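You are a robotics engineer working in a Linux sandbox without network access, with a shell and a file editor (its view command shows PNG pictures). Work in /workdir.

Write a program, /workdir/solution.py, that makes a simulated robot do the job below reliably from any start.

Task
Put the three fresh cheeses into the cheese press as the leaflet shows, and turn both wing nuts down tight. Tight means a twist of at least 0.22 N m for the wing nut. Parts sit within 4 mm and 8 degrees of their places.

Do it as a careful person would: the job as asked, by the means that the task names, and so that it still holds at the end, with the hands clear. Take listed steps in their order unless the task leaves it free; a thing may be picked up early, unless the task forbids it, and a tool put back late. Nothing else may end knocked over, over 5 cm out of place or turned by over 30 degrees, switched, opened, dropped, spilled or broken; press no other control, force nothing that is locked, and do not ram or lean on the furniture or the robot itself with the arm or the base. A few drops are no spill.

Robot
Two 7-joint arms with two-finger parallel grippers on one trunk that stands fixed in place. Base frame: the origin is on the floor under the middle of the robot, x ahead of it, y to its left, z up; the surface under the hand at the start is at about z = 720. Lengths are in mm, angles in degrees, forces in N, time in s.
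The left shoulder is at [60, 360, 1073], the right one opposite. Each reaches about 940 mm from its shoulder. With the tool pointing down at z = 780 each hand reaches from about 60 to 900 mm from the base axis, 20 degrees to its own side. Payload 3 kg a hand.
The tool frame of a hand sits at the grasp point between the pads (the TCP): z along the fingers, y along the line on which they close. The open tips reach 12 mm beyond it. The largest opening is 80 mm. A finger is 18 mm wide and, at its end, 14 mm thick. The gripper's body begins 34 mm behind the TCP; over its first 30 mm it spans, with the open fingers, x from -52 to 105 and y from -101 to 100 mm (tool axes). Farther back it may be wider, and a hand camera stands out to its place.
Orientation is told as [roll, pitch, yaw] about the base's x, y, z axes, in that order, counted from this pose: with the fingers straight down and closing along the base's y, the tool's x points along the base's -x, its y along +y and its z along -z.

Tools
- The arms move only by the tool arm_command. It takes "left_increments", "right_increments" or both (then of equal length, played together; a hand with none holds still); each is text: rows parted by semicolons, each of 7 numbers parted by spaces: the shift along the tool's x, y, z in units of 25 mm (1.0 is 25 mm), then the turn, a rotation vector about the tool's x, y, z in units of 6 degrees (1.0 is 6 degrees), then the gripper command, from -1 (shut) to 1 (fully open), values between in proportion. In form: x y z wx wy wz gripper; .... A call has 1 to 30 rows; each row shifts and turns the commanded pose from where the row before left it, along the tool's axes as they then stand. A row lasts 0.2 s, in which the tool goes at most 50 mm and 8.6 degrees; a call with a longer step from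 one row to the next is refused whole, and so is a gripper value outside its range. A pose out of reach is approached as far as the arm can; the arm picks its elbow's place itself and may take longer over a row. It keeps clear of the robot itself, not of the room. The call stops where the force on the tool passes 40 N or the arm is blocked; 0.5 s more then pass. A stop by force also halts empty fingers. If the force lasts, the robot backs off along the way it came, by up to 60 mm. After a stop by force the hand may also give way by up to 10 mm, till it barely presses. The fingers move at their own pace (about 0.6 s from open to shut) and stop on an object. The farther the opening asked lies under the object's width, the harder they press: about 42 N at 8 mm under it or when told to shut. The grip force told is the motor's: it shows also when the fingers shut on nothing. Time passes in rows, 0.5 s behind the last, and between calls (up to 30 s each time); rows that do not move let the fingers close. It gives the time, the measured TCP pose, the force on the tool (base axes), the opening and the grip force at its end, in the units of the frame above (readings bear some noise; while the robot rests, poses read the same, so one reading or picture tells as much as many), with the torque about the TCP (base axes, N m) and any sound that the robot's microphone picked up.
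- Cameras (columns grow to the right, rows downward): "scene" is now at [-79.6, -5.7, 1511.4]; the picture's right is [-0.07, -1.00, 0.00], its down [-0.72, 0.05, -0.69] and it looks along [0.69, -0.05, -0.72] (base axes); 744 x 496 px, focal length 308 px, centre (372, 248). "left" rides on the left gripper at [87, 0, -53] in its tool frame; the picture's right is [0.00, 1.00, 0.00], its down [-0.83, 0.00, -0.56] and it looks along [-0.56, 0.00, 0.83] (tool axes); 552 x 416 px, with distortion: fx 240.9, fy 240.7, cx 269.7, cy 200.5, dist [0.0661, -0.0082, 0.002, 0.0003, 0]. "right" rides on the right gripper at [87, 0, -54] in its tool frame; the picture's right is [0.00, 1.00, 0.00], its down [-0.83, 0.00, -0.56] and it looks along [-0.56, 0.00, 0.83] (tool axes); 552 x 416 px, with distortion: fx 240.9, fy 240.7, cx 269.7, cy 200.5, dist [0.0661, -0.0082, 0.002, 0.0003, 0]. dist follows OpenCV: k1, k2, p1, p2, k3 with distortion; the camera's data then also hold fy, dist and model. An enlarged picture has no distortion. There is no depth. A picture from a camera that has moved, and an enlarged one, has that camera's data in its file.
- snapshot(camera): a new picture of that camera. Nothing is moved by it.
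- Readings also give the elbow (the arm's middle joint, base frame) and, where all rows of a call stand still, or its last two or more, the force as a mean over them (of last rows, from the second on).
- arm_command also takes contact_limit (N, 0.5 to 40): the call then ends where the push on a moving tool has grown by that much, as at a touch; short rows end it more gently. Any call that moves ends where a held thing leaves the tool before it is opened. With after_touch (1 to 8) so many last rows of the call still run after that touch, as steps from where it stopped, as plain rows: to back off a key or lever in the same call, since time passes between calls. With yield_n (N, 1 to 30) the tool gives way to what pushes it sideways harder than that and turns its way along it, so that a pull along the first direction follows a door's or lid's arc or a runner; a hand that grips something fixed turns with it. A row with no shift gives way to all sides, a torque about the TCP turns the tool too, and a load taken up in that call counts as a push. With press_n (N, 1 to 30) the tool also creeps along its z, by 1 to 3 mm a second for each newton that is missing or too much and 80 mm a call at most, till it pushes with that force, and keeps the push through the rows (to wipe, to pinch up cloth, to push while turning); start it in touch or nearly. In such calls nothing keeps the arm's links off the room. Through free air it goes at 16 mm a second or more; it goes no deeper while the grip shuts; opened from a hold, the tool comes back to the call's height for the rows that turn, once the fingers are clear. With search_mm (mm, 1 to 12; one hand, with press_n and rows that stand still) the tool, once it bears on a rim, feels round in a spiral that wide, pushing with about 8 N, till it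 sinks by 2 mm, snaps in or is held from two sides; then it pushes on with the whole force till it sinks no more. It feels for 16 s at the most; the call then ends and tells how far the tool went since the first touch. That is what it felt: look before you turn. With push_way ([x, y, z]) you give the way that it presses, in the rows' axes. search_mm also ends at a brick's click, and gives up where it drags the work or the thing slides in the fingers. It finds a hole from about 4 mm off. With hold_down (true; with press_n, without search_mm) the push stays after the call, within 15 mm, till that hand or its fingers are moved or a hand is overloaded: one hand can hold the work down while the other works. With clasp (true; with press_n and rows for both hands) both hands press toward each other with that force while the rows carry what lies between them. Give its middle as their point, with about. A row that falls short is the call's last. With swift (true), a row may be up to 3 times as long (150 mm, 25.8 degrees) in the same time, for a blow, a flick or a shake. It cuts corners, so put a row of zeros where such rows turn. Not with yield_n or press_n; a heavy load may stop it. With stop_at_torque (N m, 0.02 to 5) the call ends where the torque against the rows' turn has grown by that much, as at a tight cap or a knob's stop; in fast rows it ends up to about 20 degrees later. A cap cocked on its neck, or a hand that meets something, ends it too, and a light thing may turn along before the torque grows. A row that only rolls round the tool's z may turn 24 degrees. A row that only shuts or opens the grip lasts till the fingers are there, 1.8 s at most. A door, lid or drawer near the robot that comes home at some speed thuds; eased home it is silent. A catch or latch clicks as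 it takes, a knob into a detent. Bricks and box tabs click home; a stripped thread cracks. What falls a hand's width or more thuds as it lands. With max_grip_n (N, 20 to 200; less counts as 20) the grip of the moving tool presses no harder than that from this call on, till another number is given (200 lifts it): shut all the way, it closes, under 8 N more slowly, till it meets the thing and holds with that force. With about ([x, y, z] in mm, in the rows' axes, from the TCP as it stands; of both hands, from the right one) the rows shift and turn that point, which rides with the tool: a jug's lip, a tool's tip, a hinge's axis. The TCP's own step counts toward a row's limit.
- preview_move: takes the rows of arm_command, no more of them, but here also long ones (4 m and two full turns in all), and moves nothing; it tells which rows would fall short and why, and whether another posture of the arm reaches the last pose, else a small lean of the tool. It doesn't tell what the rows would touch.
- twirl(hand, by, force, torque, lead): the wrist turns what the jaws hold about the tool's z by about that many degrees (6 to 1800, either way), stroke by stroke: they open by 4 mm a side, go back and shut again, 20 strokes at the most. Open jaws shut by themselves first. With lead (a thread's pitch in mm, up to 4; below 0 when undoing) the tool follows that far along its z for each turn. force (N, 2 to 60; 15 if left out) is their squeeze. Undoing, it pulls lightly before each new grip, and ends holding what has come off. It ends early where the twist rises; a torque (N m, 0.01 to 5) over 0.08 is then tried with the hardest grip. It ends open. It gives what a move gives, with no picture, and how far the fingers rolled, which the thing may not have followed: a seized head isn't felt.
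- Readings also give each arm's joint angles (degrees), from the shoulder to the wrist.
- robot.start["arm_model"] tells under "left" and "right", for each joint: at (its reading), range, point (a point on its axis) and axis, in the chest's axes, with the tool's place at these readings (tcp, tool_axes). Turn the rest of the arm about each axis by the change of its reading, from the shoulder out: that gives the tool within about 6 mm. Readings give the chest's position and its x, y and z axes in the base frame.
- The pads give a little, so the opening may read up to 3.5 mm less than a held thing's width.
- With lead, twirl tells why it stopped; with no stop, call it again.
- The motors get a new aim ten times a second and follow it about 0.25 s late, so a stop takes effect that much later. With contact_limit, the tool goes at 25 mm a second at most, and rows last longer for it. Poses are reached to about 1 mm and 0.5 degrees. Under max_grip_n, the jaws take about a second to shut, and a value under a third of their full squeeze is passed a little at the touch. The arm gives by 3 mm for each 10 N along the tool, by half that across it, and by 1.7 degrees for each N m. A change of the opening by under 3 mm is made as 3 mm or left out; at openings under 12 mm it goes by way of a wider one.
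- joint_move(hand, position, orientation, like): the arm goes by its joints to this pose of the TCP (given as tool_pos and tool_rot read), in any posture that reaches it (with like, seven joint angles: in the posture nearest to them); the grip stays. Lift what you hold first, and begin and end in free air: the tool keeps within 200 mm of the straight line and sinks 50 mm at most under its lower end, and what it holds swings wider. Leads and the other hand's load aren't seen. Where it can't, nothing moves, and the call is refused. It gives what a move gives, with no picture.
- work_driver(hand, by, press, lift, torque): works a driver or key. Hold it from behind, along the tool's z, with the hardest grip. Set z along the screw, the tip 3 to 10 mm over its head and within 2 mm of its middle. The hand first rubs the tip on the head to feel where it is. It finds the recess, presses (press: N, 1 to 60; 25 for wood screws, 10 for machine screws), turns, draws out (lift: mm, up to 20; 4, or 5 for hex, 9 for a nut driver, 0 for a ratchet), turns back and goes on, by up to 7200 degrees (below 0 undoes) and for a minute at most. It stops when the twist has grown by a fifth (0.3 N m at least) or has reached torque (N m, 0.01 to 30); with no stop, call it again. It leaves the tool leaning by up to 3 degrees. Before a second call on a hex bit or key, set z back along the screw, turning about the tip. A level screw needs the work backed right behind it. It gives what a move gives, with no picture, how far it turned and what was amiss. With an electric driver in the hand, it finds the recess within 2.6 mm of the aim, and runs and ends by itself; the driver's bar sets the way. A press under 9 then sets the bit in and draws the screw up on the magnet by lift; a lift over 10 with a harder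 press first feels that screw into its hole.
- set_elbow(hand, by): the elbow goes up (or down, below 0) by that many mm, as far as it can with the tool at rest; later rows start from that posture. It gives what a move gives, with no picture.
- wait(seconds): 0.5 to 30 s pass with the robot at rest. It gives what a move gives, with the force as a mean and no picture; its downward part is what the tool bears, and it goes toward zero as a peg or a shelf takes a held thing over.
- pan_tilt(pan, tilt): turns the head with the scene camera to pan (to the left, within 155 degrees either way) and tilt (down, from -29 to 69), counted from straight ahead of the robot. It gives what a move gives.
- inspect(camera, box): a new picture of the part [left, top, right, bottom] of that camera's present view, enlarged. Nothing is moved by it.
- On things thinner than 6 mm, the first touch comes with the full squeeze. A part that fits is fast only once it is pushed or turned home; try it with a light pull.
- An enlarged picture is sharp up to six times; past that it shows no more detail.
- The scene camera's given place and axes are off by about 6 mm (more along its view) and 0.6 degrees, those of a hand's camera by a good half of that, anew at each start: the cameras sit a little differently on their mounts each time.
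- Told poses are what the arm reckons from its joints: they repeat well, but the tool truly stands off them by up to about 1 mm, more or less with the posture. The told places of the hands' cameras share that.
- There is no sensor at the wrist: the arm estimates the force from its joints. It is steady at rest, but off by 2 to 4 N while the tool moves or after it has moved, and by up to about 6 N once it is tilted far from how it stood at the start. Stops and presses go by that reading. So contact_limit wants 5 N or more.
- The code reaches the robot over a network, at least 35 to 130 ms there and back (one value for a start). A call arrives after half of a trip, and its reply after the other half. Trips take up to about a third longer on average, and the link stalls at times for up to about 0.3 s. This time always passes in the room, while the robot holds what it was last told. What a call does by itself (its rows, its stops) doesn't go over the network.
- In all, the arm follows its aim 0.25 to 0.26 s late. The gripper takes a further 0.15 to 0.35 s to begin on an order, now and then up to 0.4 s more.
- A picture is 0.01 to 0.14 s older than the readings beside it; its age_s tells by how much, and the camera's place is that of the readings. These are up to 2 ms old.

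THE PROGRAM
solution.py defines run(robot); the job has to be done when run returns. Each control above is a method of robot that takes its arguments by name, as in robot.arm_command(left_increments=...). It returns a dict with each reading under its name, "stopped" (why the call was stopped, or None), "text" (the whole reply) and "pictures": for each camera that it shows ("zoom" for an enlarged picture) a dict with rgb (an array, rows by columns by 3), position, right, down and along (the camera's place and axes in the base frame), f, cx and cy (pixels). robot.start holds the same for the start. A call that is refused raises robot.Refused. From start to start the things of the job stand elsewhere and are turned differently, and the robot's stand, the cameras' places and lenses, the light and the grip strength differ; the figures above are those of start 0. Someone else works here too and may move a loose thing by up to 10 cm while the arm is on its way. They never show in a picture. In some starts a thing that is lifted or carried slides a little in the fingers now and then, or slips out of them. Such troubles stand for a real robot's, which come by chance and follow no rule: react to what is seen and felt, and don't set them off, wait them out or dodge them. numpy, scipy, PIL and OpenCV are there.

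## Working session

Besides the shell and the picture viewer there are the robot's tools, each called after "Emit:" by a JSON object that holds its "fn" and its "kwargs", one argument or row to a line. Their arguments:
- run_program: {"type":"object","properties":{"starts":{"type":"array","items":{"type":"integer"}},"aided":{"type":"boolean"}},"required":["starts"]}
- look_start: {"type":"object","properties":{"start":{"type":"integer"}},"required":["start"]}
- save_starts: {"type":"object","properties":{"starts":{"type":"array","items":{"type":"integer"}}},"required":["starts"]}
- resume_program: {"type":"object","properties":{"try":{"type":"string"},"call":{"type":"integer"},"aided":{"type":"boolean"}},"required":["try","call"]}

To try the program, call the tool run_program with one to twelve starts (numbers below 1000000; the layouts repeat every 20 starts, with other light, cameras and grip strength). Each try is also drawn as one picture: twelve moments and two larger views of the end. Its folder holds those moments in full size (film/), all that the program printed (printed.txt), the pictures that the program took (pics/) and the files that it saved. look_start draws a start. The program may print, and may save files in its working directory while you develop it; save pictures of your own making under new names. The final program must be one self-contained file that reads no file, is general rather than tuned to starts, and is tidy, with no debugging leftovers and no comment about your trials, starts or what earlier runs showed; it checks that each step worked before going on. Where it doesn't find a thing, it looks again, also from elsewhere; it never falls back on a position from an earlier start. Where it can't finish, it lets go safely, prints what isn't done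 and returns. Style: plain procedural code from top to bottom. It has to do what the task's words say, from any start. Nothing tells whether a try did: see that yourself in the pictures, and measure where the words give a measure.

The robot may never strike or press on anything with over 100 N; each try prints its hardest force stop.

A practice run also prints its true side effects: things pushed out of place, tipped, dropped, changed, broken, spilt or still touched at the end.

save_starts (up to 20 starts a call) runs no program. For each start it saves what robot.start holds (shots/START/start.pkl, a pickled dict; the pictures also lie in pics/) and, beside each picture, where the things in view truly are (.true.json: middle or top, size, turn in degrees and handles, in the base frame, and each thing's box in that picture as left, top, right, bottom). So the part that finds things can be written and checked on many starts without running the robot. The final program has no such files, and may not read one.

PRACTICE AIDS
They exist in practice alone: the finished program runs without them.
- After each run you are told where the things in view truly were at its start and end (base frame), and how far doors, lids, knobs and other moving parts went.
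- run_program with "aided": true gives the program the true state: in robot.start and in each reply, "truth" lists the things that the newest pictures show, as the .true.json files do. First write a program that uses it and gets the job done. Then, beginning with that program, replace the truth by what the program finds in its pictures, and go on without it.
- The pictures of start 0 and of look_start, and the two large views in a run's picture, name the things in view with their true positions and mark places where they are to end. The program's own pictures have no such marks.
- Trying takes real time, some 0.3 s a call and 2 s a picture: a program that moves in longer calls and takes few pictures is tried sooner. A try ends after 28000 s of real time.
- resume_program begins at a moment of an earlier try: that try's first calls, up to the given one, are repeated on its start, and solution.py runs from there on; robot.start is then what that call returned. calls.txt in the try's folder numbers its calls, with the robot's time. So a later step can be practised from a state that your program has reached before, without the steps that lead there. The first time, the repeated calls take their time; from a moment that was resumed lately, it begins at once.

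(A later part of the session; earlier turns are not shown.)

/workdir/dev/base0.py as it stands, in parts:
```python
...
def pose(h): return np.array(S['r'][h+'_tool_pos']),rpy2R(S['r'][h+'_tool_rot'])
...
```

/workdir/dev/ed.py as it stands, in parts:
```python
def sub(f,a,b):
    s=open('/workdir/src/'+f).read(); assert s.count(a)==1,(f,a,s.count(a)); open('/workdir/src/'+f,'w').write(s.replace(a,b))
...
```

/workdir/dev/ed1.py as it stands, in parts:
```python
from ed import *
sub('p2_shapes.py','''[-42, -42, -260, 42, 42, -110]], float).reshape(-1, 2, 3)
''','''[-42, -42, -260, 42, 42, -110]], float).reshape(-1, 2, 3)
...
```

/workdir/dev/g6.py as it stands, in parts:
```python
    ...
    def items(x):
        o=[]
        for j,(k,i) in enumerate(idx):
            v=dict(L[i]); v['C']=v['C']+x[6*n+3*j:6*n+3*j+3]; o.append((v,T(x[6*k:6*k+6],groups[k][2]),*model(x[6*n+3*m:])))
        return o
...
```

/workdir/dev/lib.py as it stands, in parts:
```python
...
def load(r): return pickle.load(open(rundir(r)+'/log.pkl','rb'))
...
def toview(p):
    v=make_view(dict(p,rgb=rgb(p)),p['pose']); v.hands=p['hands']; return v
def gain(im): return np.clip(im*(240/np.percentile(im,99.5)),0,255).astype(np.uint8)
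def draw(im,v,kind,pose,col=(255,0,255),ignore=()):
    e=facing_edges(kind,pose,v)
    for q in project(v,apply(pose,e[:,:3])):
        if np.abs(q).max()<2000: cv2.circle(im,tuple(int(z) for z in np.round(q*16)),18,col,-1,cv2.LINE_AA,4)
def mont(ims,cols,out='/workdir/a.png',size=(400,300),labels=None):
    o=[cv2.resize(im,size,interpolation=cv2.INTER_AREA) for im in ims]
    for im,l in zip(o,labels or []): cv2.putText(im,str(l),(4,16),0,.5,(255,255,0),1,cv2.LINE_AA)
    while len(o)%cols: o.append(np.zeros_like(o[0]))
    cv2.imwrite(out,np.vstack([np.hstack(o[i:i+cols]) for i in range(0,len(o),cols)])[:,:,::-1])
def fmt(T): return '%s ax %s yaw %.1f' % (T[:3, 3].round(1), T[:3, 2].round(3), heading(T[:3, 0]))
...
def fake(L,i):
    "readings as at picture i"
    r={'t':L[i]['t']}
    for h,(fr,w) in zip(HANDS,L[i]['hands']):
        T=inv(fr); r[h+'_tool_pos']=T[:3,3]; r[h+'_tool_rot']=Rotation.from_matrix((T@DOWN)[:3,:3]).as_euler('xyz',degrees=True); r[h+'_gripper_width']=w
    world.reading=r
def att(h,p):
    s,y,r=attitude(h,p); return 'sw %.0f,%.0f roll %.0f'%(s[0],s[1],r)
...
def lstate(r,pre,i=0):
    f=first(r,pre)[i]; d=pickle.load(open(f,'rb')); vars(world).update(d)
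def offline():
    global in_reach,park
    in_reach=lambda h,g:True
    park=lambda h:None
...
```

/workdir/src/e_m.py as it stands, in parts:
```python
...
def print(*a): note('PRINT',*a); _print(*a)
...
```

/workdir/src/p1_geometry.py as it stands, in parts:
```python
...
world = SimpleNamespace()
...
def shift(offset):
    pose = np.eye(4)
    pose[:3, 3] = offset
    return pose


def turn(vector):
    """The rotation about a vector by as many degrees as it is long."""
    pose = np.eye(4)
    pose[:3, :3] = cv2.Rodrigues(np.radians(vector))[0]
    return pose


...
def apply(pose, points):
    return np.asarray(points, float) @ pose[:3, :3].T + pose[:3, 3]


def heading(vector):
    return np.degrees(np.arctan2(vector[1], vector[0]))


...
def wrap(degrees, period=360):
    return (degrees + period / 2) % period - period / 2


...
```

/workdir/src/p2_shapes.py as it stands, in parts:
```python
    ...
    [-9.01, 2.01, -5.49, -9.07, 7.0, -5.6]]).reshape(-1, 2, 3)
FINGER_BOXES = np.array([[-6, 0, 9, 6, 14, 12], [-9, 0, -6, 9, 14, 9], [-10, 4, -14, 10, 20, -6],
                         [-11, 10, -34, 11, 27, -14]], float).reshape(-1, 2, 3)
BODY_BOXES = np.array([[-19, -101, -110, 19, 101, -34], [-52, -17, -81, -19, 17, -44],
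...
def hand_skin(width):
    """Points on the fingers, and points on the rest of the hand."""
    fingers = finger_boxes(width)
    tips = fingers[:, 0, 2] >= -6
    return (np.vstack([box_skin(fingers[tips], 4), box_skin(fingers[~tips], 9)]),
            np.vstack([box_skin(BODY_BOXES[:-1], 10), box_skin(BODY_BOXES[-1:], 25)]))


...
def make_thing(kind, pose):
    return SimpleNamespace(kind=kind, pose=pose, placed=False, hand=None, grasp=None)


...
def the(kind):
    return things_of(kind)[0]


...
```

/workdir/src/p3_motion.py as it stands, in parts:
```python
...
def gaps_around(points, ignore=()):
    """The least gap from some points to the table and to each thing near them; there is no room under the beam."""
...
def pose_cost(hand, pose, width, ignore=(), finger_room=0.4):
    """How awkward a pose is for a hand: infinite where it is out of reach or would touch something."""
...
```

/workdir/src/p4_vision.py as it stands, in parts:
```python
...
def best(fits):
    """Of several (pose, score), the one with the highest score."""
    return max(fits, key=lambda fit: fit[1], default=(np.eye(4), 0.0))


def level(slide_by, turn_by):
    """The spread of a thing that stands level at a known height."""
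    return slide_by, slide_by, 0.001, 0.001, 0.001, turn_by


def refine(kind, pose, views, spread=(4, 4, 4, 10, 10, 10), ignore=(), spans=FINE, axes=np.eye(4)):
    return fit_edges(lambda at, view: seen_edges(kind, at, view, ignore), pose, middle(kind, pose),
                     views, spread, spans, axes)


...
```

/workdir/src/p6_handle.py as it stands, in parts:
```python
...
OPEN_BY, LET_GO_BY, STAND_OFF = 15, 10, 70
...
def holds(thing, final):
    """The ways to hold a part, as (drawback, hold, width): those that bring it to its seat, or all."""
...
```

```bash
cd /workdir; grep "TIPS\|HELD\|40 N\|PRINT\|choose" runs/048_start74/notes.txt | cut -c1-120 | sed 's/HELD/   /' | awk '/TIPS/{printf "\n%s",$0; next} /\[\[/{ $1=""; printf " %s",$0; next} {printf "\n   %s",$0}'
```

```text
    889.7   STOP arm_command stopped in row 8 (right hand): the force on the tool passed its limit at 40 N (the readings ar
 893.1 TIPS 67 0 True g1 1.0 F1 0.7 g 1.0 F 0.7 ex -1.7 ey -1.1 w 39.6 21.7  [1. 0. 1.] [[6.7, -20.1, 10.9], [0.6, 19.7, -1.1]]
 911.2 TIPS 78 0 False g1 0.6 F1 4.5 g 0.6 F 4.5 ex 1.2 ey 0.3 w 39.6 22.0  [ 1. -0. -2.] [[1.6, -20.0, 10.4], [0.0, 20.0, -2.3]]
    926.9 choose ->('board', 90) left nut at [583.   6. 729.] lean 90 hold [ 0. 15.  6.] 90 w 11 sw 15,10 roll 21 cpu 2
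 985.0 TIPS 67 0.6 True g1 1.1 F1 2.2 g 1.1 F 2.3 ex -0.1 ey -1.4 w 39.8 22.3  [-1. -1. 1.] [[0.3, -19.9, -0.0], [4.5, 20.1, 11.9]]
1004.2 TIPS 78 0.6 False g1 0.7 F1 4.1 g 0.7 F 4.2 ex 0.9 ey -1.5 w 39.8 21.7  [-1. 0. 1.] [[-2.3, -19.7, -0.9], [-0.4, 20.4, 11.3]]
   1009.9 choose ->('board', 90) right nut at [587.  -0. 729.] lean 90 hold [ 0. 15.  6.] 90 w 11 sw -18,1 roll 9 cpu 4
1077.8 TIPS 67 0 True g1 1.1 F1 1.2 g 1.1 F 1.2 ex -0.3 ey 0.3 w 39.4 22.8  [-0. 2. -1.] [[5.3, -20.2, 11.6], [0.5, 19.6, -1.0]]
1096.7 TIPS 78 0 True g1 0.6 F1 -0.2 g 0.6 F -0.2 ex 1.0 ey 1.8 w 39.4 22.3  [-1. 0. -2.] [[2.0, -20.0, 11.5], [0.3, 19.7, -2.0]]
   1110.6 choose ->('board', 90) left nut at [585.   1. 729.] lean 90 hold [ 0. 15.  6.] 90 w 11 sw 19,1 roll -5 cpu 6
1168.0 TIPS 67 -0.6 True g1 1.1 F1 2.7 g 1.1 F 4.8 ex 0.8 ey -0.8 w 39.8 21.5  [-2. -0. 2.] [[-1.2, -20.2, -0.1], [2.8, 20.0, 11.3]]
1187.0 TIPS 78 -0.6 True g1 0.5 F1 1.2 g 0.5 F 3.4 ex -2.0 ey 1.9 w 39.4 22.2  [ 1. -0. -2.] [[1.1, -20.2, -1.9], [4.8, 19.5, 11.2]]
   1192.7 choose ->('board', 90) right nut at [584.  -3. 728.] lean 90 hold [ 0. 15.  6.] 90 w 11 sw -19,-2 roll 16 cpu 9
1260.6 TIPS 67 0 True g1 1.1 F1 0.9 g 1.1 F 0.9 ex 1.6 ey 0.3 w 16.2 21.8
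   1313.9 choose ->('board', 90) right nut at [594.  73. 729.] lean 78 hold [ 0. 15.  6.] 90 w 11 sw 4,-12 roll 27 cpu 17
1376.8 TIPS 67 0.6 True g1 1.1 F1 2.3 g 1.1 F 1.7 ex -1.9 ey 0.8 w 39.4 22.1  [ 1. -0. -0.] [[1.9, -19.9, -2.0], [7.7, 19.7, 10.8]]
1396.5 TIPS 78 0.6 True g1 0.7 F1 0.3 g 0.6 F 0.3 ex -0.5 ey -1.6 w 39.8 21.9  [-2. -0. 1.] [[0.2, -20.0, -0.8], [2.8, 20.1, 11.5]]
   1408.7 choose ->('board', 90) left nut at [583. -16. 729.] lean 90 hold [ 0. 15.  6.] 90 w 11 sw -16,-8 roll 20 cpu 21
1466.8 TIPS 67 0 True g1 1.2 F1 1.7 g 1.2 F 1.7 ex -1.2 ey 0.5 w 39.4 21.7  [1. 0. 1.] [[0.6, -19.5, -1.2], [5.4, 20.1, 12.0]]
1485.3 TIPS 78 0 False g1 0.6 F1 4.9 g 0.6 F 4.9 ex -0.8 ey 1.0 w 39.8 21.3  [-2. 0. 1.] [[1.3, -20.1, -1.8], [3.7, 20.0, 10.6]]
   1492.4 choose ->('board', 90) right nut at [583.  -0. 729.] lean 90 hold [ 0. 15.  6.] 90 w 11 sw -18,-0 roll 10 cpu 25
1565.3 TIPS 67 -0.6 False g1 0.9 F1 2.8 g 0.9 F 5.9 ex 1.3 ey 0.6 w 39.4 22.2  [ 0. 2. -0.] [[3.9, -20.1, 11.9], [-1.2, 19.7, -0.5]]
1585.5 TIPS 78 -0.6 False g1 0.6 F1 6.4 g 0.6 F 8.4 ex 0.7 ey 1.3 w 40.1 21.8  [ 4. -0. -1.] [[1.2, -20.7, 9.8], [-0.8, 20.0, -0.7]]
   1601.7 choose ->('board', 90) left nut at [585.  40. 730.] lean 91 hold [ 0. 15.  6.] 90 w 11 sw 15,-1 roll -13 cpu 28
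1657.1 TIPS 67 0 True g1 1.0 F1 1.2 g 1.0 F 1.2 ex 1.5 ey -1.6 w 39.6 21.6  [-1. 0. 1.] [[-1.4, -19.9, -0.1], [3.2, 20.0, 12.1]]
1675.5 TIPS 78 0 True g1 0.8 F1 0.5 g 0.8 F 0.5 ex 1.4 ey -0.4 w 39.8 21.9  [-1. 0. 1.] [[-1.5, -20.0, -1.4], [0.8, 20.0, 11.4]]
   1681.4 choose ->('board', 90) right nut at [587. -21. 729.] lean 90 hold [ 0. 15.  6.] 90 w 11 sw -18,-0 roll 12 cpu 32
1750.5 TIPS 67 0.6 True g1 1.1 F1 1.8 g 1.1 F 2.0 ex 0.8 ey -0.8 w 0.0 17.3
   1779.0 choose ->('board', 90) right nut at [593.  94. 730.] lean 91 hold [ 0. 15.  6.] 90 w 11 sw -7,-21 roll 74 cpu 35
   1825.3 choose ->('board', 90) left nut at [579.  -1. 729.] lean 91 hold [ 0. 15.  6.] 90 w 11 sw 16,-1 roll -9 cpu 38
1884.1 TIPS 67 0 True g1 1.3 F1 0.4 g 1.3 F 0.4 ex 0.5 ey -1.2 w 39.6 22.1  [-1. -1. 1.] [[0.1, -20.2, -0.5], [4.7, 19.8, 11.2]]
1902.7 TIPS 78 0 True g1 0.5 F1 3.2 g 0.5 F 3.2 ex -1.3 ey 1.0 w 39.3 21.5  [ 1. -0. -1.] [[0.2, -19.9, -1.7], [3.7, 19.7, 11.9]]
   1908.7 choose ->('board', 90) right nut at [585.  -1. 728.] lean 90 hold [ 0. 15.  6.] 90 w 11 sw -19,-0 roll 12 cpu 41
   1974.0   STOP arm_command stopped in row 1 (right hand): the force on the tool passed its limit at 40 N (the readings ar
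1975.3 TIPS 67 -0.6 True g1 0.9 F1 3.1 g 0.9 F 5.1 ex 1.7 ey -1.2 w 41.0 0.5
2026.3 TIPS 78 -0.6 True g1 0.7 F1 1.8 g 0.7 F 3.7 ex 1.4 ey -1.3 w 39.3 22.1  [-0. 2. 1.] [[1.0, -19.8, 11.7], [-2.0, 19.8, -1.9]]
   2038.5 choose ->('board', 90) left nut at [586.  34. 730.] lean 90 hold [ 0. 15.  6.] 90 w 11 sw 20,1 roll -10 cpu 46
2095.4 TIPS 67 0 True g1 1.2 F1 0.0 g 1.2 F 0.0 ex 0.4 ey 1.9 w 39.4 21.9  [-1. -0. -1.] [[-2.0, -20.0, 0.2], [3.8, 19.7, 12.3]]
2113.6 TIPS 78 0 False g1 0.7 F1 3.9 g 0.7 F 3.9 ex 1.1 ey 1.2 w 39.3 21.2  [ 1. 2. -0.] [[-0.9, -19.6, -2.1], [2.3, 19.8, 12.0]]
   2119.3 choose ->('board', 90) right nut at [585. -25. 729.] lean 89 hold [ 0. 15.  6.] 90 w 11 sw -20,0 roll 15 cpu 49
2188.9 TIPS 67 0.6 True g1 1.1 F1 1.6 g 1.1 F 1.6 ex -1.7 ey -1.2 w 39.4 21.8  [1. 1. 0.] [[7.3, -19.9, 11.0], [1.8, 20.0, -1.0]]
2208.2 TIPS 78 0.6 False g1 0.5 F1 3.3 g 0.5 F 4.1 ex -1.1 ey 1.4 w 39.8 22.0  [ 2. 0. -1.] [[3.6, -20.4, 10.3], [1.1, 19.7, -1.7]]
   2225.2 choose ->('board', 90) left nut at [585.  -1. 729.] lean 90 hold [ 0. 15.  6.] 90 w 11 sw 18,1 roll -8 cpu 51
2281.5 TIPS 67 0 True g1 1.2 F1 1.8 g 1.2 F 1.8 ex -0.0 ey 1.4 w 39.4 21.5  [-0. -0. -0.] [[-0.6, -20.2, -0.7], [4.9, 19.5, 11.9]]
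2298.8 TIPS 78 0 False g1 0.6 F1 3.6 g 0.6 F 3.6 ex 1.9 ey 0.8 w 39.4 21.8  [-1. 0. -1.] [[-2.9, -19.8, -1.1], [0.6, 19.9, 12.2]]
   2304.5 choose ->('board', 90) right nut at [588.  -2. 728.] lean 90 hold [ 0. 15.  6.] 90 w 11 sw -19,-0 roll 12 cpu 54
2373.6 TIPS 67 -0.6 True g1 1.0 F1 2.6 g 1.1 F 4.2 ex 0.8 ey -1.8 w 26.5 21.6
   2399.5   STOP arm_command stopped in row 1 (right hand): the force on the tool passed its limit at 40 N (the readings ar
2400.8 TIPS 78 -0.6 False g1 0.5 F1 6.1 g 0.5 F 5.8 ex 0.7 ey -0.5 w 43.5 0.2  [ 0. -0. 0.] [[3.0, -20.3, 10.9], [0.2, 19.5, -2.2]]
   2450.1 choose ->('board', 90) left nut at [587.  -4. 729.] lean 90 hold [ 0. 15.  6.] 90 w 11 sw 18,2 roll -4 cpu 61
```

```bash
cd /workdir/dev; export OMP_NUM_THREADS=1; cat > /tmp/e.py <<'E'
from ed import *
sub('p2_shapes','''FINGER_BOXES = np.array([[-6, 0, 9, 6, 14, 12], [-9, 0, -6, 9, 14, 9], [-10, 4, -14, 10, 20, -6],
                         [-11, 10, -34, 11, 27, -14]], float).reshape(-1, 2, 3)''','''FINGER_BOXES = np.array([[-9, 0, -6, 9, 14, 12], [-10, 4, -14, 10, 20, -6],
                         [-11, 10, -34, 11, 27, -14]], float).reshape(-1, 2, 3)''')
E
cat ed.py; grep -n "FINGER_BOXES\|finger_boxes" ../src/p*.py; grep -n "" ../runs/044_start72/notes.txt | sed -n 135,175p | cut -c1-190
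```

```text
def sub(f,a,b):
    s=open('/workdir/src/'+f).read(); assert s.count(a)==1,(f,a,s.count(a)); open('/workdir/src/'+f,'w').write(s.replace(a,b))
def cut(f,a,z,b):
    "replace from a up to (not including) z"
    s=open('/workdir/src/'+f).read(); assert s.count(a)==1,(f,a,s.count(a)); i=s.index(a); j=s.index(z,i+len(a)) if z else len(s); open('/workdir/src/'+f,'w').write(s[:i]+b+s[j:])
../src/p2_shapes.py:26:FINGER_BOXES = np.array([[-6, 0, 9, 6, 14, 12], [-9, 0, -6, 9, 14, 9], [-10, 4, -14, 10, 20, -6],
../src/p2_shapes.py:165:def finger_boxes(width):
../src/p2_shapes.py:166:    boxes = FINGER_BOXES + (0, width / 2, 0)
../src/p2_shapes.py:188:    fingers = finger_boxes(width)
../src/p4_vision.py:82:            boxes = (*finger_boxes(width), *BODY_BOXES)
135: 550.6 PRINT put the beam on: the beam has slipped out of the right hand
136: 550.6 SAVE recover_1_379 call 379
137: 550.6 real 834
138: 591.4   joint_move right [ 12. -27. -32. 150. -17.  55.  -7.] -> [-28. -23.   7. 151.   3.  52. -23.] [430.1, -500.4, 1019.5] 1.9s
139: 599.6 find_beam 0.67 ERR [-0.2 -0.9  0. ] tilt 0.0/0
140: 599.6 SAVE put_in_beam_404 call 404
141: 599.6 real 896
142: 599.6 choose beam->('bed', 0) none cpu 76
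143: 599.6 choose beam->('bed', 0) none cpu 76
144: 599.6 choose beam->('board', 0) none cpu 76
145: 599.6 choose beam->[] none cpu 76
146: 599.6 choose beam->[] none cpu 76
147: 599.6 PRINT put the beam on: no beam can be brought to its place
148: 599.6 SAVE recover_2_404 call 404
149: 599.6 real 896
150: 604.9   POSTURE left [-142.   41.  124.  148.  -37.   63.    9.] [429.2, 499.7, 1022.0]
151: 605.7   POSTURE left [-142.   40.  125.  148.  -37.   63.    9.] [429.3, 499.5, 1022.0]
152: 610.7   joint_move left [-142.   40.  125.  148.  -37.   63.    9.] -> [-28. -23.   7. 150.   4.  52. -24.] [430.4, 499.5, 1020.2] 5.0s
153: 613.1 SAVE put_in_beam_409 call 409
154: 613.1 real 908
155: 613.1 choose beam->('bed', 0) none cpu 76
156: 613.1 choose beam->('bed', 0) none cpu 76
157: 613.1 choose beam->('board', 0) none cpu 76
158: 613.1 choose beam->[] none cpu 76
159: 613.1 choose beam->[] none cpu 76
160: 613.1 PRINT put the beam on: no beam can be brought to its place
161: 613.1 SAVE recover_3_409 call 409
162: 613.1 real 909
163: 631.2 find_bed_again d [ 0.2  0.2 -0. ] [ 0. -0.  0.] ERR [ -0.4  -1.1 -56. ] tilt 0.0/0 beyond -17
164: 631.2 SAVE put_in_beam_424 call 424
165: 631.2 real 931
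166: 631.2 choose beam->('bed', 0) none cpu 77
167: 631.2 choose beam->('bed', 0) none cpu 77
168: 631.2 choose beam->('board', 0) none cpu 77
169: 631.2 choose beam->[] none cpu 77
170: 631.2 choose beam->[] none cpu 77
171: 631.2 PRINT put the beam on: no beam can be brought to its place
172: 631.2 SAVE recover_4_424 call 424
173: 631.2 real 931
174: 637.7 SAVE put_in_beam_427 call 427
175: 637.7 real 938
```

```bash
cd /workdir/dev; export OMP_NUM_THREADS=1; cat > u21.py <<'E'
exec(open('/workdir/dev/lib.py').read())
offline()
L=load('044*start72'); lstate('044*start72','put_in_beam',1); fake(L,len(L)-1)
beam=the('beam'); print(fmt(beam.pose)); print(apply(inv(the('board').pose),apply(beam.pose,[(0,0,0),(16,148,0),(16,-148,0),(-16,148,0),(-16,-148,0)])))
for dr,hold,w in holds(beam,False):
    for sp in (hold,turn(180*Z)@hold):
        p=beam.pose@sp
        f,b=(apply(p,s) for s in hand_skin(round(w+OPEN_BY)))
        fg,bg=gaps_around(f,[beam]).min(),gaps_around(b).min()
        if fg>-3 and sp is hold: print(w,hold[:3,3].round(),att('right',p),'f %.1f b %.1f'%(fg,bg),pose_cost('right',p,w+OPEN_BY,[beam]))
E
python3 u21.py; sed -n 120,134p ../runs/044_start72/notes.txt | cut -c1-190
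```

```text
[578.8 -78.9 720. ] ax [ 0. -0.  1.] yaw -3.3
[[-140.32  -37.7     0.  ]
 [-115.49  109.07    0.  ]
 [-133.21 -186.4    -0.  ]
 [-147.43  110.99    0.  ]
 [-165.15 -184.48   -0.  ]]
33 [  -1. -135.   14.] sw -0,-6 roll -154 f -2.4 b 28.9 inf
32 [   0. -135.   14.] sw 0,0 roll -154 f -1.6 b 30.5 inf
33 [   1. -135.   14.] sw 0,6 roll -154 f -1.9 b 25.7 inf
32 [   0. -120.   14.] sw 0,0 roll -156 f -2.5 b 30.5 inf
33 [   1. -120.   14.] sw 0,6 roll -156 f -2.8 b 25.7 inf
 498.8 fit_load #80 0.75 d [-0.1 -1.   1.1] [-0.5 -0.5 -0. ] ERR [-0.4 -0.6 -0.1] tilt 0.6/1
 510.4 fit_load #81 0.71 d [-0.2 -0.2 -0.1] [0.  0.1 0. ] ERR [-1.1 -0.7 -0.1] tilt 0.3/0
 510.4 fit_base mould 0.81 d [-0.7  0.2  0. ] [0. 0. 0.] ERR [-1.  -0.7 -0. ] tilt 0.0/0
 513.8 line_up sw -16,-18 roll 34
 516.8 fit_load #82 0.65 d [ 0.6 -0.3 -0.7] [2.1 2.2 0. ] ERR [ 0.3 -1.2 -0.9] tilt 3.0/0
 521.4 sits_right True ERR [-1.  -0.7 -0. ] tilt 0.0/0
 521.4 SAVE put_in_beam_359 call 359
 521.4 real 799
 528.4 choose ->('bed', 0) right beam at [559. -81. 720.] lean 0 hold [ -0. -47.  14.] 0 w 32 sw -0,-0 roll 20 cpu 68
 534.9 examine beam #84 0.72 d [0.5 1.7 0. ] [ 0.  -0.1 -0.3] ERR [-0.4 -0.5  0. ] tilt 0.1/0
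 536.6 examine beam #85 0.71 d [-0.2 -0.1 -0. ] [-0.2  0.2 -0. ] ERR [-0.6 -0.6  0. ] tilt 0.2/0
 546.3 grip 31.7 35.2
 547.9 fit_load #86 0.79 d [-0.1  0.3 -0. ] [-0.1 -0.1  0. ] ERR [-0.6 -0.3 -0.4] tilt 0.2/0
 550.6   STOP arm_command stopped in row 6 (right hand): the held thing left the tool; the commanded pose is now the measured one
 550.6   SLIP right beam rows 16 from [ 558. -126.  760.] at [ 600. -123.  774.] to [ 732. -121.  872.] F 0.0 
```

View /workdir/runs/044_start72/film.png

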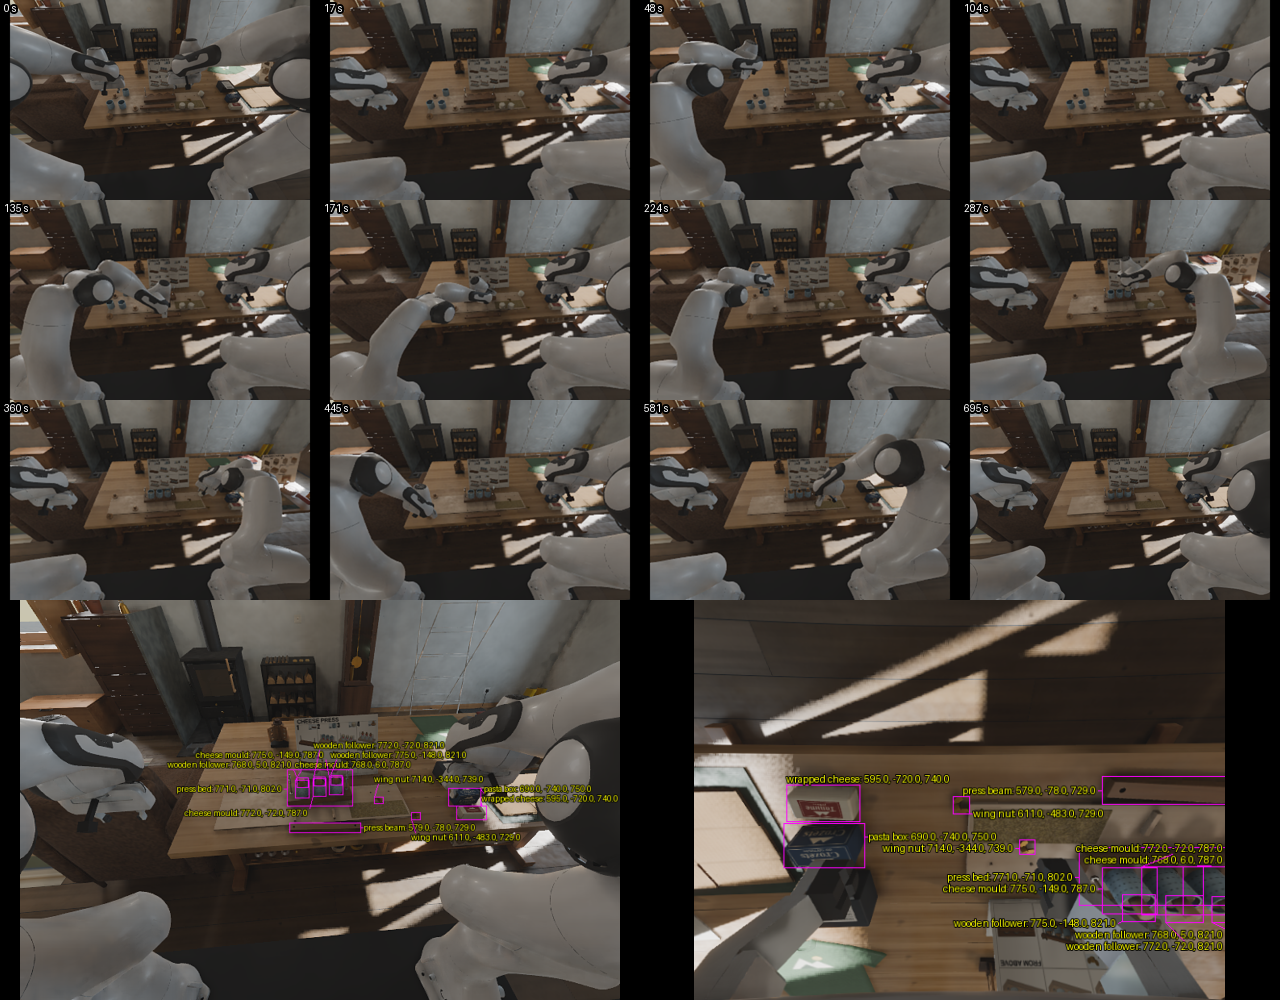

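```bash
cd /workdir/dev; grep "find_bed_again\|find_press\|fit_base\|sits_r" ../runs/044_start76/notes.txt | head -24 | cut -c1-150; cat > u22.py <<'E'
exec(open('/workdir/dev/lib.py').read())
L=load('044*start76'); lstate('044*start76','clear_beam',0)
bed=the('bed').pose; beam=the('beam').pose; print(fmt(bed),fmt(beam))
ims=[]
for i in range(8,14):
    p=L[i]; v=toview(p); im=gain(v.rgb); draw(im,v,'bed',bed); draw(im,v,'beam',beam,(0,255,0)); ims.append(im); print(i,p['camera'],p['point'],p['radius'])
mont(ims,3,size=(640,480))
E
python3 u22.py
```

```text
  37.5 find_press ERR [ -3.4  -4.8 -56. ] tilt 0.0/0 beam ERR [-0.9 -9.3  0. ] tilt 0.0/0 beyond -59
 155.4 fit_base bed 0.48 d [0. 0. 0.] [ 0. -0. -0.] ERR [ -3.4  -4.8 -56. ] tilt 0.0/0
 163.3 fit_base bed 0.54 d [0. 0. 0.] [ 0. -0. -0.] ERR [ -3.4  -4.8 -56. ] tilt 0.0/0
 169.3 fit_base bed 0.52 d [0. 0. 0.] [ 0. -0. -0.] ERR [ -3.4  -4.8 -56. ] tilt 0.0/0
 221.7 fit_base bed 0.30 d [0. 0. 0.] [ 0. -0. -0.] ERR [ -3.4  -4.8 -56. ] tilt 0.0/0
 232.1 sits_right True ERR [ 0.5 -3.7  0. ] tilt 0.0/0
 262.1 fit_base bed 0.32 d [0. 0. 0.] [ 0. -0. -0.] ERR [ -3.4  -4.8 -56. ] tilt 0.0/0
 270.1 fit_base bed 0.35 d [0. 0. 0.] [ 0. -0. -0.] ERR [ -3.4  -4.8 -56. ] tilt 0.0/0
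 279.8 fit_base bed 0.31 d [0. 0. 0.] [ 0. -0. -0.] ERR [ -3.4  -4.8 -56. ] tilt 0.0/0
 327.7 fit_base bed 0.39 d [0. 0. 0.] [ 0. -0. -0.] ERR [ -3.4  -4.8 -56. ] tilt 0.0/0
 334.1 fit_base bed 0.42 d [0. 0. 0.] [ 0. -0. -0.] ERR [ -3.4  -4.8 -56. ] tilt 0.0/0
 342.0 fit_base bed 0.43 d [0. 0. 0.] [ 0. -0. -0.] ERR [ -3.4  -4.8 -56. ] tilt 0.0/0
 392.4 fit_base bed 0.44 d [0. 0. 0.] [ 0. -0. -0.] ERR [ -3.4  -4.8 -56. ] tilt 0.0/0
 400.5 fit_base bed 0.41 d [0. 0. 0.] [ 0. -0. -0.] ERR [ -3.4  -4.8 -56. ] tilt 0.0/0
 408.4 fit_base bed 0.41 d [0. 0. 0.] [ 0. -0. -0.] ERR [ -3.4  -4.8 -56. ] tilt 0.0/0
 445.4 find_bed_again d [ 3.1  4.3 -0. ] [-0.  -0.  -1.4] ERR [ -0.3  -0.5 -56. ] tilt 0.0/0 beyond -58
 477.6 fit_base bed 0.64 d [-1.2 -0.5 -0. ] [-0. -0.  0.] ERR [ -1.6  -1.1 -56. ] tilt 0.0/0
 487.5 sits_right True ERR [-1.5 -1.1 -0. ] tilt 0.0/0
 513.2 fit_base bed 0.69 d [ 1.   0.3 -0. ] [ 0. -0.  0.] ERR [ -0.6  -0.8 -56. ] tilt 0.0/0
 523.3 sits_right True ERR [-0.6  0.2 -0. ] tilt 0.0/0
 567.3 fit_base mould 0.72 d [-1.  -1.6  0. ] [-0. -0. -0.] ERR [ 0.6 -1.   0. ] tilt 0.0/0
 578.6 sits_right True ERR [ 0.6 -1.   0. ] tilt 0.0/0
 658.6 fit_base mould 0.66 d [2.3 1.1 0. ] [-0.  0.  0.] ERR [ 0.9 -0.1 -0. ] tilt 0.0/0
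 662.0 fit_base mould 0.62 d [0.1 0.1 0. ] [-0.  0.  0.] ERR [ 1.  0. -0.] tilt 0.0/0
[737.6   5.2 730. ] ax [-0.  0.  1.] yaw 3.6 [618.1  -3.3 742. ] ax [0. 0. 1.] yaw 1.9
8 scene [720.   0. 760.] 330
9 left [701.99  57.39 760.  ] 130
10 left [755.98  79.97 800.  ] 95
11 right [707.66 -62.47 760.  ] 130
12 right [763.54 -79.85 800.  ] 95
13 scene [ 950. -150.  850.] 330
```

View /workdir/a.png

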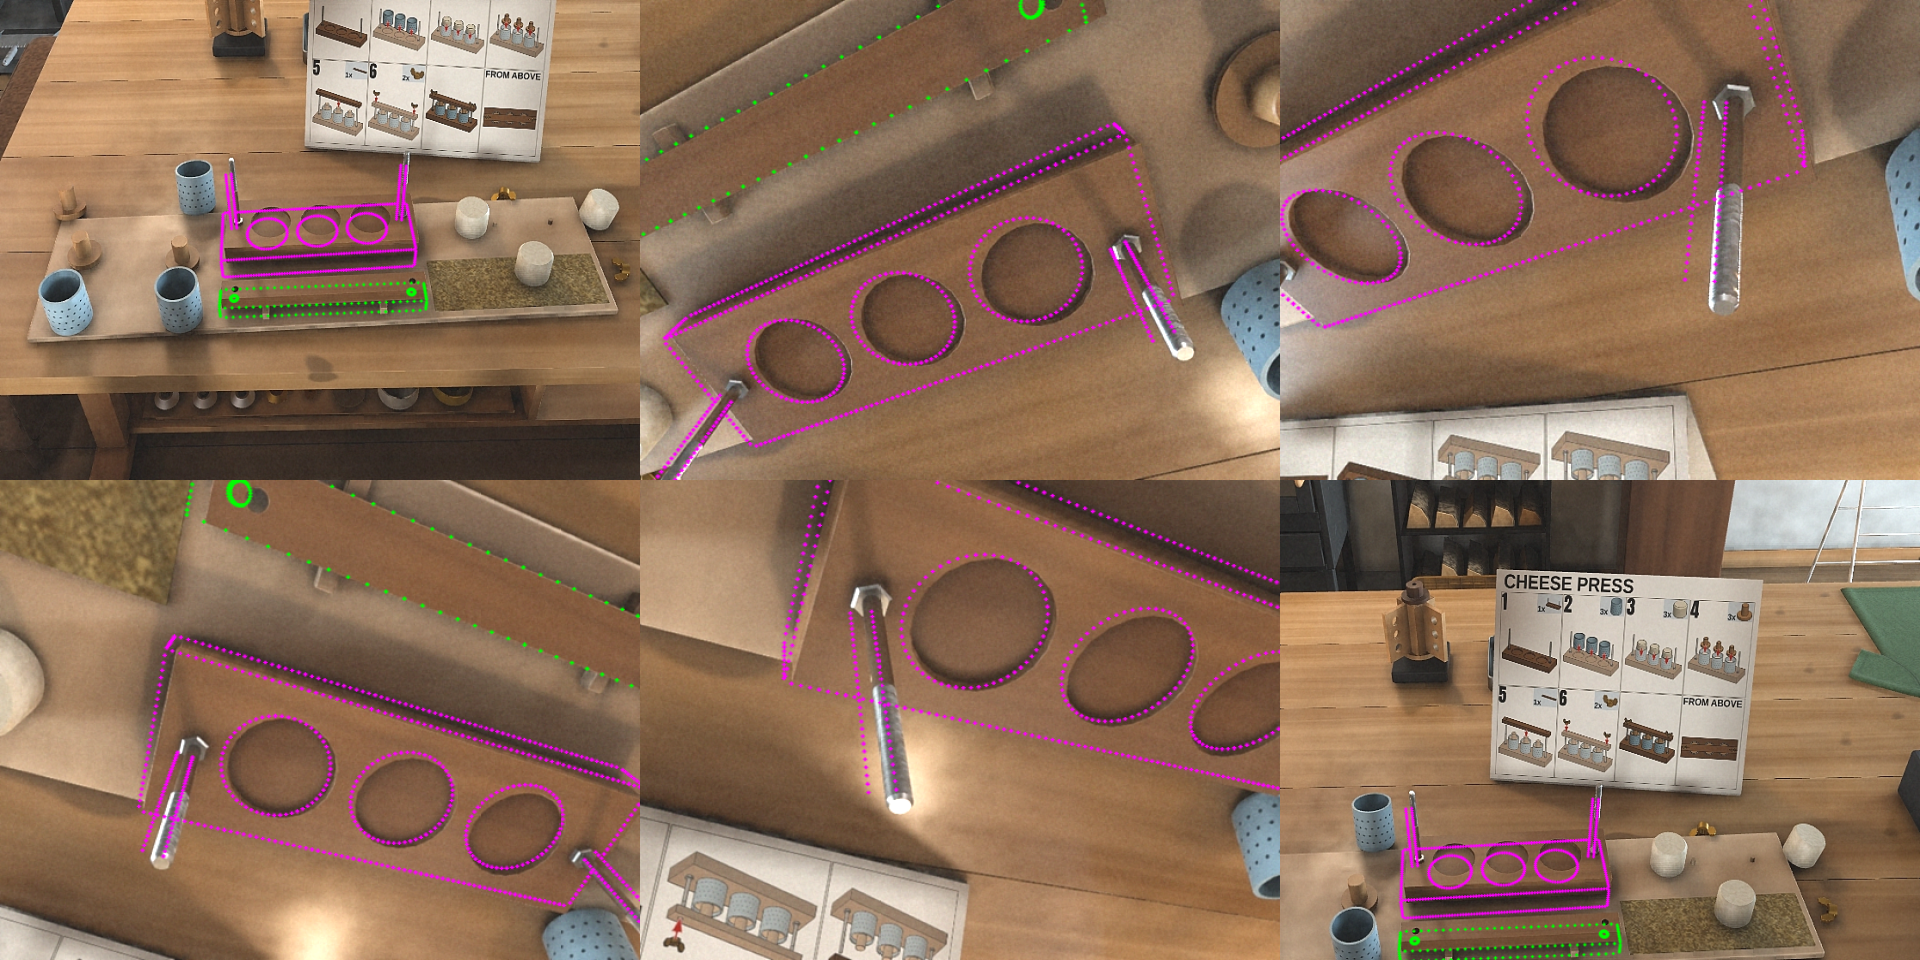

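```bash
cd /workdir/dev; export OMP_NUM_THREADS=1; cat > u23.py <<'E'
exec(open('/workdir/dev/lib.py').read())
from multiprocessing import Pool
import time,os
def job(d):
    try:
        L=pickle.load(open(d+'/log.pkl','rb'))
        if L[8]['camera']!='scene' or L[13]['camera']!='scene': return d+' skip'
        T={t['name']:t for p in L[:14] for t in (p['truth'] or [])}
        tb=[t for n,t in T.items() if 'bed' in n][0]; tm=[t for n,t in T.items() if 'beam' in n][0]
    except Exception as e: return d+' none'
    views=[toview(p) for p in L[9:13]]
    th={k:p for k,p,_,_ in L[13]['things']}
    world.things=[]
    def err(p,t): return '%s %.1f'%((p[:2,3]-t['centre'][:2]).round(1),wrap(heading(p[:3,0])-t.get('yaw',t.get('turn',0))-90,180))
    t0=time.process_time()
    b0,s0=refine('bed',th['bed'],views,level(4,2))
    fits=[refine('bed',th['bed']@shift((x,y,0)),views,level(4,2)) for x,y in product((-5,0,5),repeat=2)]
    b1,s1=best(fits); n=sum(norm((f[0]-b1)[:2,3])<1 for f in fits)
    world.things=[make_thing('bed',b1)]
    m0,q0=refine('beam',th['beam'],views[::2],level(4,2))
    m1,q1=best(refine('beam',th['beam']@shift(y*Y),views[::2],level(4,2)) for y in range(-12,13,4))
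    return '%s bed %.2f %s -> %.2f %s n%d | beam %.2f %s -> %.2f %s %.1fs'%(d[-11:],s0,err(th['bed'],tb),s1,err(b1,tb),n,q0,err(th['beam'],tm),q1,err(m1,tm),time.process_time()-t0)
if __name__=='__main__':
    with Pool(2) as p:
        for o in p.imap(job,sorted(glob.glob('/workdir/runs/039*')+glob.glob('/workdir/runs/04[34]*'))): print(o,flush=True)
E
timeout 550 python3 u23.py
```

```text
039_start60 bed 0.55 [-0.6 -0.2] 0.3 -> 0.55 [-0.6 -0.2] 0.3 n4 | beam 0.56 [-0.4 -0.2] 0.3 -> 0.56 [-0.4 -0.2] 0.3 1.2s
039_start63 bed 0.35 [0.2 0.1] 0.2 -> 0.35 [0.2 0.1] 0.2 n3 | beam 0.44 [1.2 0.6] 0.5 -> 0.45 [1.2 0.6] 0.5 1.3s
039_start65 bed 0.35 [-1.3  0.7] 0.5 -> 0.43 [ 0.9 -0.1] 0.4 n2 | beam 0.50 [0.1 0.1] 0.8 -> 0.50 [0.1 0.1] 0.8 1.3s
039_start66 bed 0.55 [1.  1.2] -0.1 -> 0.55 [1.  1.2] -0.1 n5 | beam 0.60 [0.7 1.2] -0.2 -> 0.60 [0.7 1.2] -0.2 1.3s
039_start67 bed 0.38 [1.4 0.3] 0.1 -> 0.38 [1.4 0.3] 0.1 n3 | beam 0.43 [ 0.3 -0. ] 0.3 -> 0.43 [ 0.3 -0. ] 0.3 1.3s
039_start68 bed 0.50 [-0.4  0.5] 0.2 -> 0.50 [-0.4  0.5] 0.2 n5 | beam 0.59 [-0.6  0.3] 0.2 -> 0.59 [-0.6  0.3] 0.2 1.2s
039_start69 bed 0.47 [-0.7 -0.3] 0.3 -> 0.48 [-0.7 -0.3] 0.3 n6 | beam 0.63 [-0.8  0. ] -0.1 -> 0.63 [-0.8  0. ] -0.1 1.3s
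039_start71 bed 0.34 [-0.5  1. ] -0.1 -> 0.34 [-0.5  1. ] -0.1 n2 | beam 0.43 [0.1 1.5] -0.2 -> 0.43 [ 0.2 -0.8] -0.2 1.2s
043_start60 bed 0.55 [-0.7 -0.4] 0.3 -> 0.55 [-0.7 -0.4] 0.3 n4 | beam 0.59 [-0.5 -0.3] 0.4 -> 0.59 [-0.5 -0.3] 0.4 1.2s
043_start61 bed 0.50 [-0.8  0.4] -0.2 -> 0.51 [-0.8  0.4] -0.2 n5 | beam 0.52 [-0.8 -0.1] -0.4 -> 0.52 [-0.8 -0.1] -0.4 1.3s
043_start62 bed 0.50 [-0.2  0.7] -0.3 -> 0.50 [-0.2  0.7] -0.3 n4 | beam 0.61 [-0.3  0.8] -0.3 -> 0.61 [-0.3  0.8] -0.3 1.2s
043_start63 bed 0.27 [-0.   0.3] 0.1 -> 0.32 [ 2.3 -1.5] -0.1 n2 | beam 0.44 [0.9 1. ] 0.3 -> 0.44 [0.9 1. ] 0.3 1.3s
043_start64 bed 0.44 [-0.4  0. ] 0.0 -> 0.44 [-0.4  0.1] 0.0 n4 | beam 0.59 [-0.8 -0.5] 0.0 -> 0.59 [-0.8 -0.5] 0.0 1.3s
043_start65 bed 0.34 [-0.9  0.2] 0.5 -> 0.40 [ 0.5 -0.2] 0.4 n4 | beam 0.53 [-0.3  0.1] 0.7 -> 0.54 [-0.3  0.1] 0.7 1.4s
043_start66 bed 0.49 [1.  1.3] -0.1 -> 0.49 [1.  1.3] -0.1 n5 | beam 0.65 [0.9 1.2] -0.1 -> 0.65 [0.9 1.2] -0.1 1.2s
043_start67 bed 0.39 [1.2 0.5] 0.0 -> 0.40 [1.3 0.5] 0.1 n2 | beam 0.42 [ 0.2 -0.1] 0.3 -> 0.42 [ 0.2 -0.1] 0.3 1.3s
043_start68 bed 0.47 [-0.3  0.3] 0.2 -> 0.47 [-0.3  0.3] 0.2 n5 | beam 0.59 [-0.6  0.1] 0.2 -> 0.59 [-0.6  0.1] 0.2 1.3s
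043_start69 bed 0.49 [-0.7 -0.3] 0.3 -> 0.49 [-0.7 -0.3] 0.3 n7 | beam 0.64 [-0.5 -0. ] -0.1 -> 0.64 [-0.5 -0. ] -0.1 1.3s
043_start70 bed 0.40 [-0.8  0.3] 0.1 -> 0.40 [-0.8  0.2] 0.1 n4 | beam 0.40 [-0.1  1.1] -0.4 -> 0.40 [-0.1  1.1] -0.4 1.2s
043_start71 bed 0.32 [-0.7  0.9] -0.2 -> 0.35 [ 1.  -0.9] -0.4 n3 | beam 0.45 [0.1 1.7] -0.1 -> 0.45 [0.1 1.7] -0.1 1.2s
044_start72 bed 0.43 [-0.5 -0.9] 0.2 -> 0.43 [-0.5 -0.9] 0.2 n5 | beam 0.54 [-0.9 -0.8] 0.1 -> 0.54 [-0.9 -0.8] 0.1 1.3s
044_start73 bed 0.43 [ 0.7 -1.1] -0.4 -> 0.43 [ 0.7 -1.2] -0.4 n6 | beam 0.56 [0.2 1. ] -0.4 -> 0.56 [0.2 1. ] -0.4 1.3s
044_start74 bed 0.51 [ 0.3 -0.5] 0.1 -> 0.51 [ 0.3 -0.5] 0.1 n5 | beam 0.61 [ 0.1 -0.7] 0.2 -> 0.61 [ 0.1 -0.7] 0.2 1.3s
044_start76 bed 0.21 [-3.4 -4.8] 1.6 -> 0.40 [-0.6 -0.2] 0.1 n2 | beam 0.36 [-0.9 -9.3] -0.1 -> 0.53 [-0.9 -1.1] -0.2 1.3s
044_start77 bed 0.42 [-0.3 -0.7] -0.0 -> 0.42 [-0.3 -0.7] -0.0 n4 | beam 0.51 [-0.3  1. ] -0.1 -> 0.51 [-0.3  1. ] -0.1 1.3s
044_start79 bed 0.47 [-0.4  0.5] -0.1 -> 0.47 [-0.4  0.5] -0.1 n4 | beam 0.49 [-0.1  0.3] -0.2 -> 0.49 [-0.1  0.3] -0.2 1.3s
044_start80 bed 0.37 [-1.  -0.6] 0.1 -> 0.37 [-1.  -0.6] 0.1 n3 | beam 0.54 [-0.7 -0.4] 0.3 -> 0.55 [-0.7 -0.4] 0.3 1.2s
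044_start88 bed 0.33 [-1.8  0. ] 0.1 -> 0.37 [-0.   0.1] 0.2 n2 | beam 0.44 [-1.4 -0.5] 0.0 -> 0.44 [-1.4 -0.5] 0.0 1.3s
044_start91 bed 0.51 [ 0.  -0.4] -0.2 -> 0.51 [ 0.  -0.4] -0.2 n5 | beam 0.63 [0.1 0.2] -0.3 -> 0.63 [0.1 0.2] -0.3 1.2s
```

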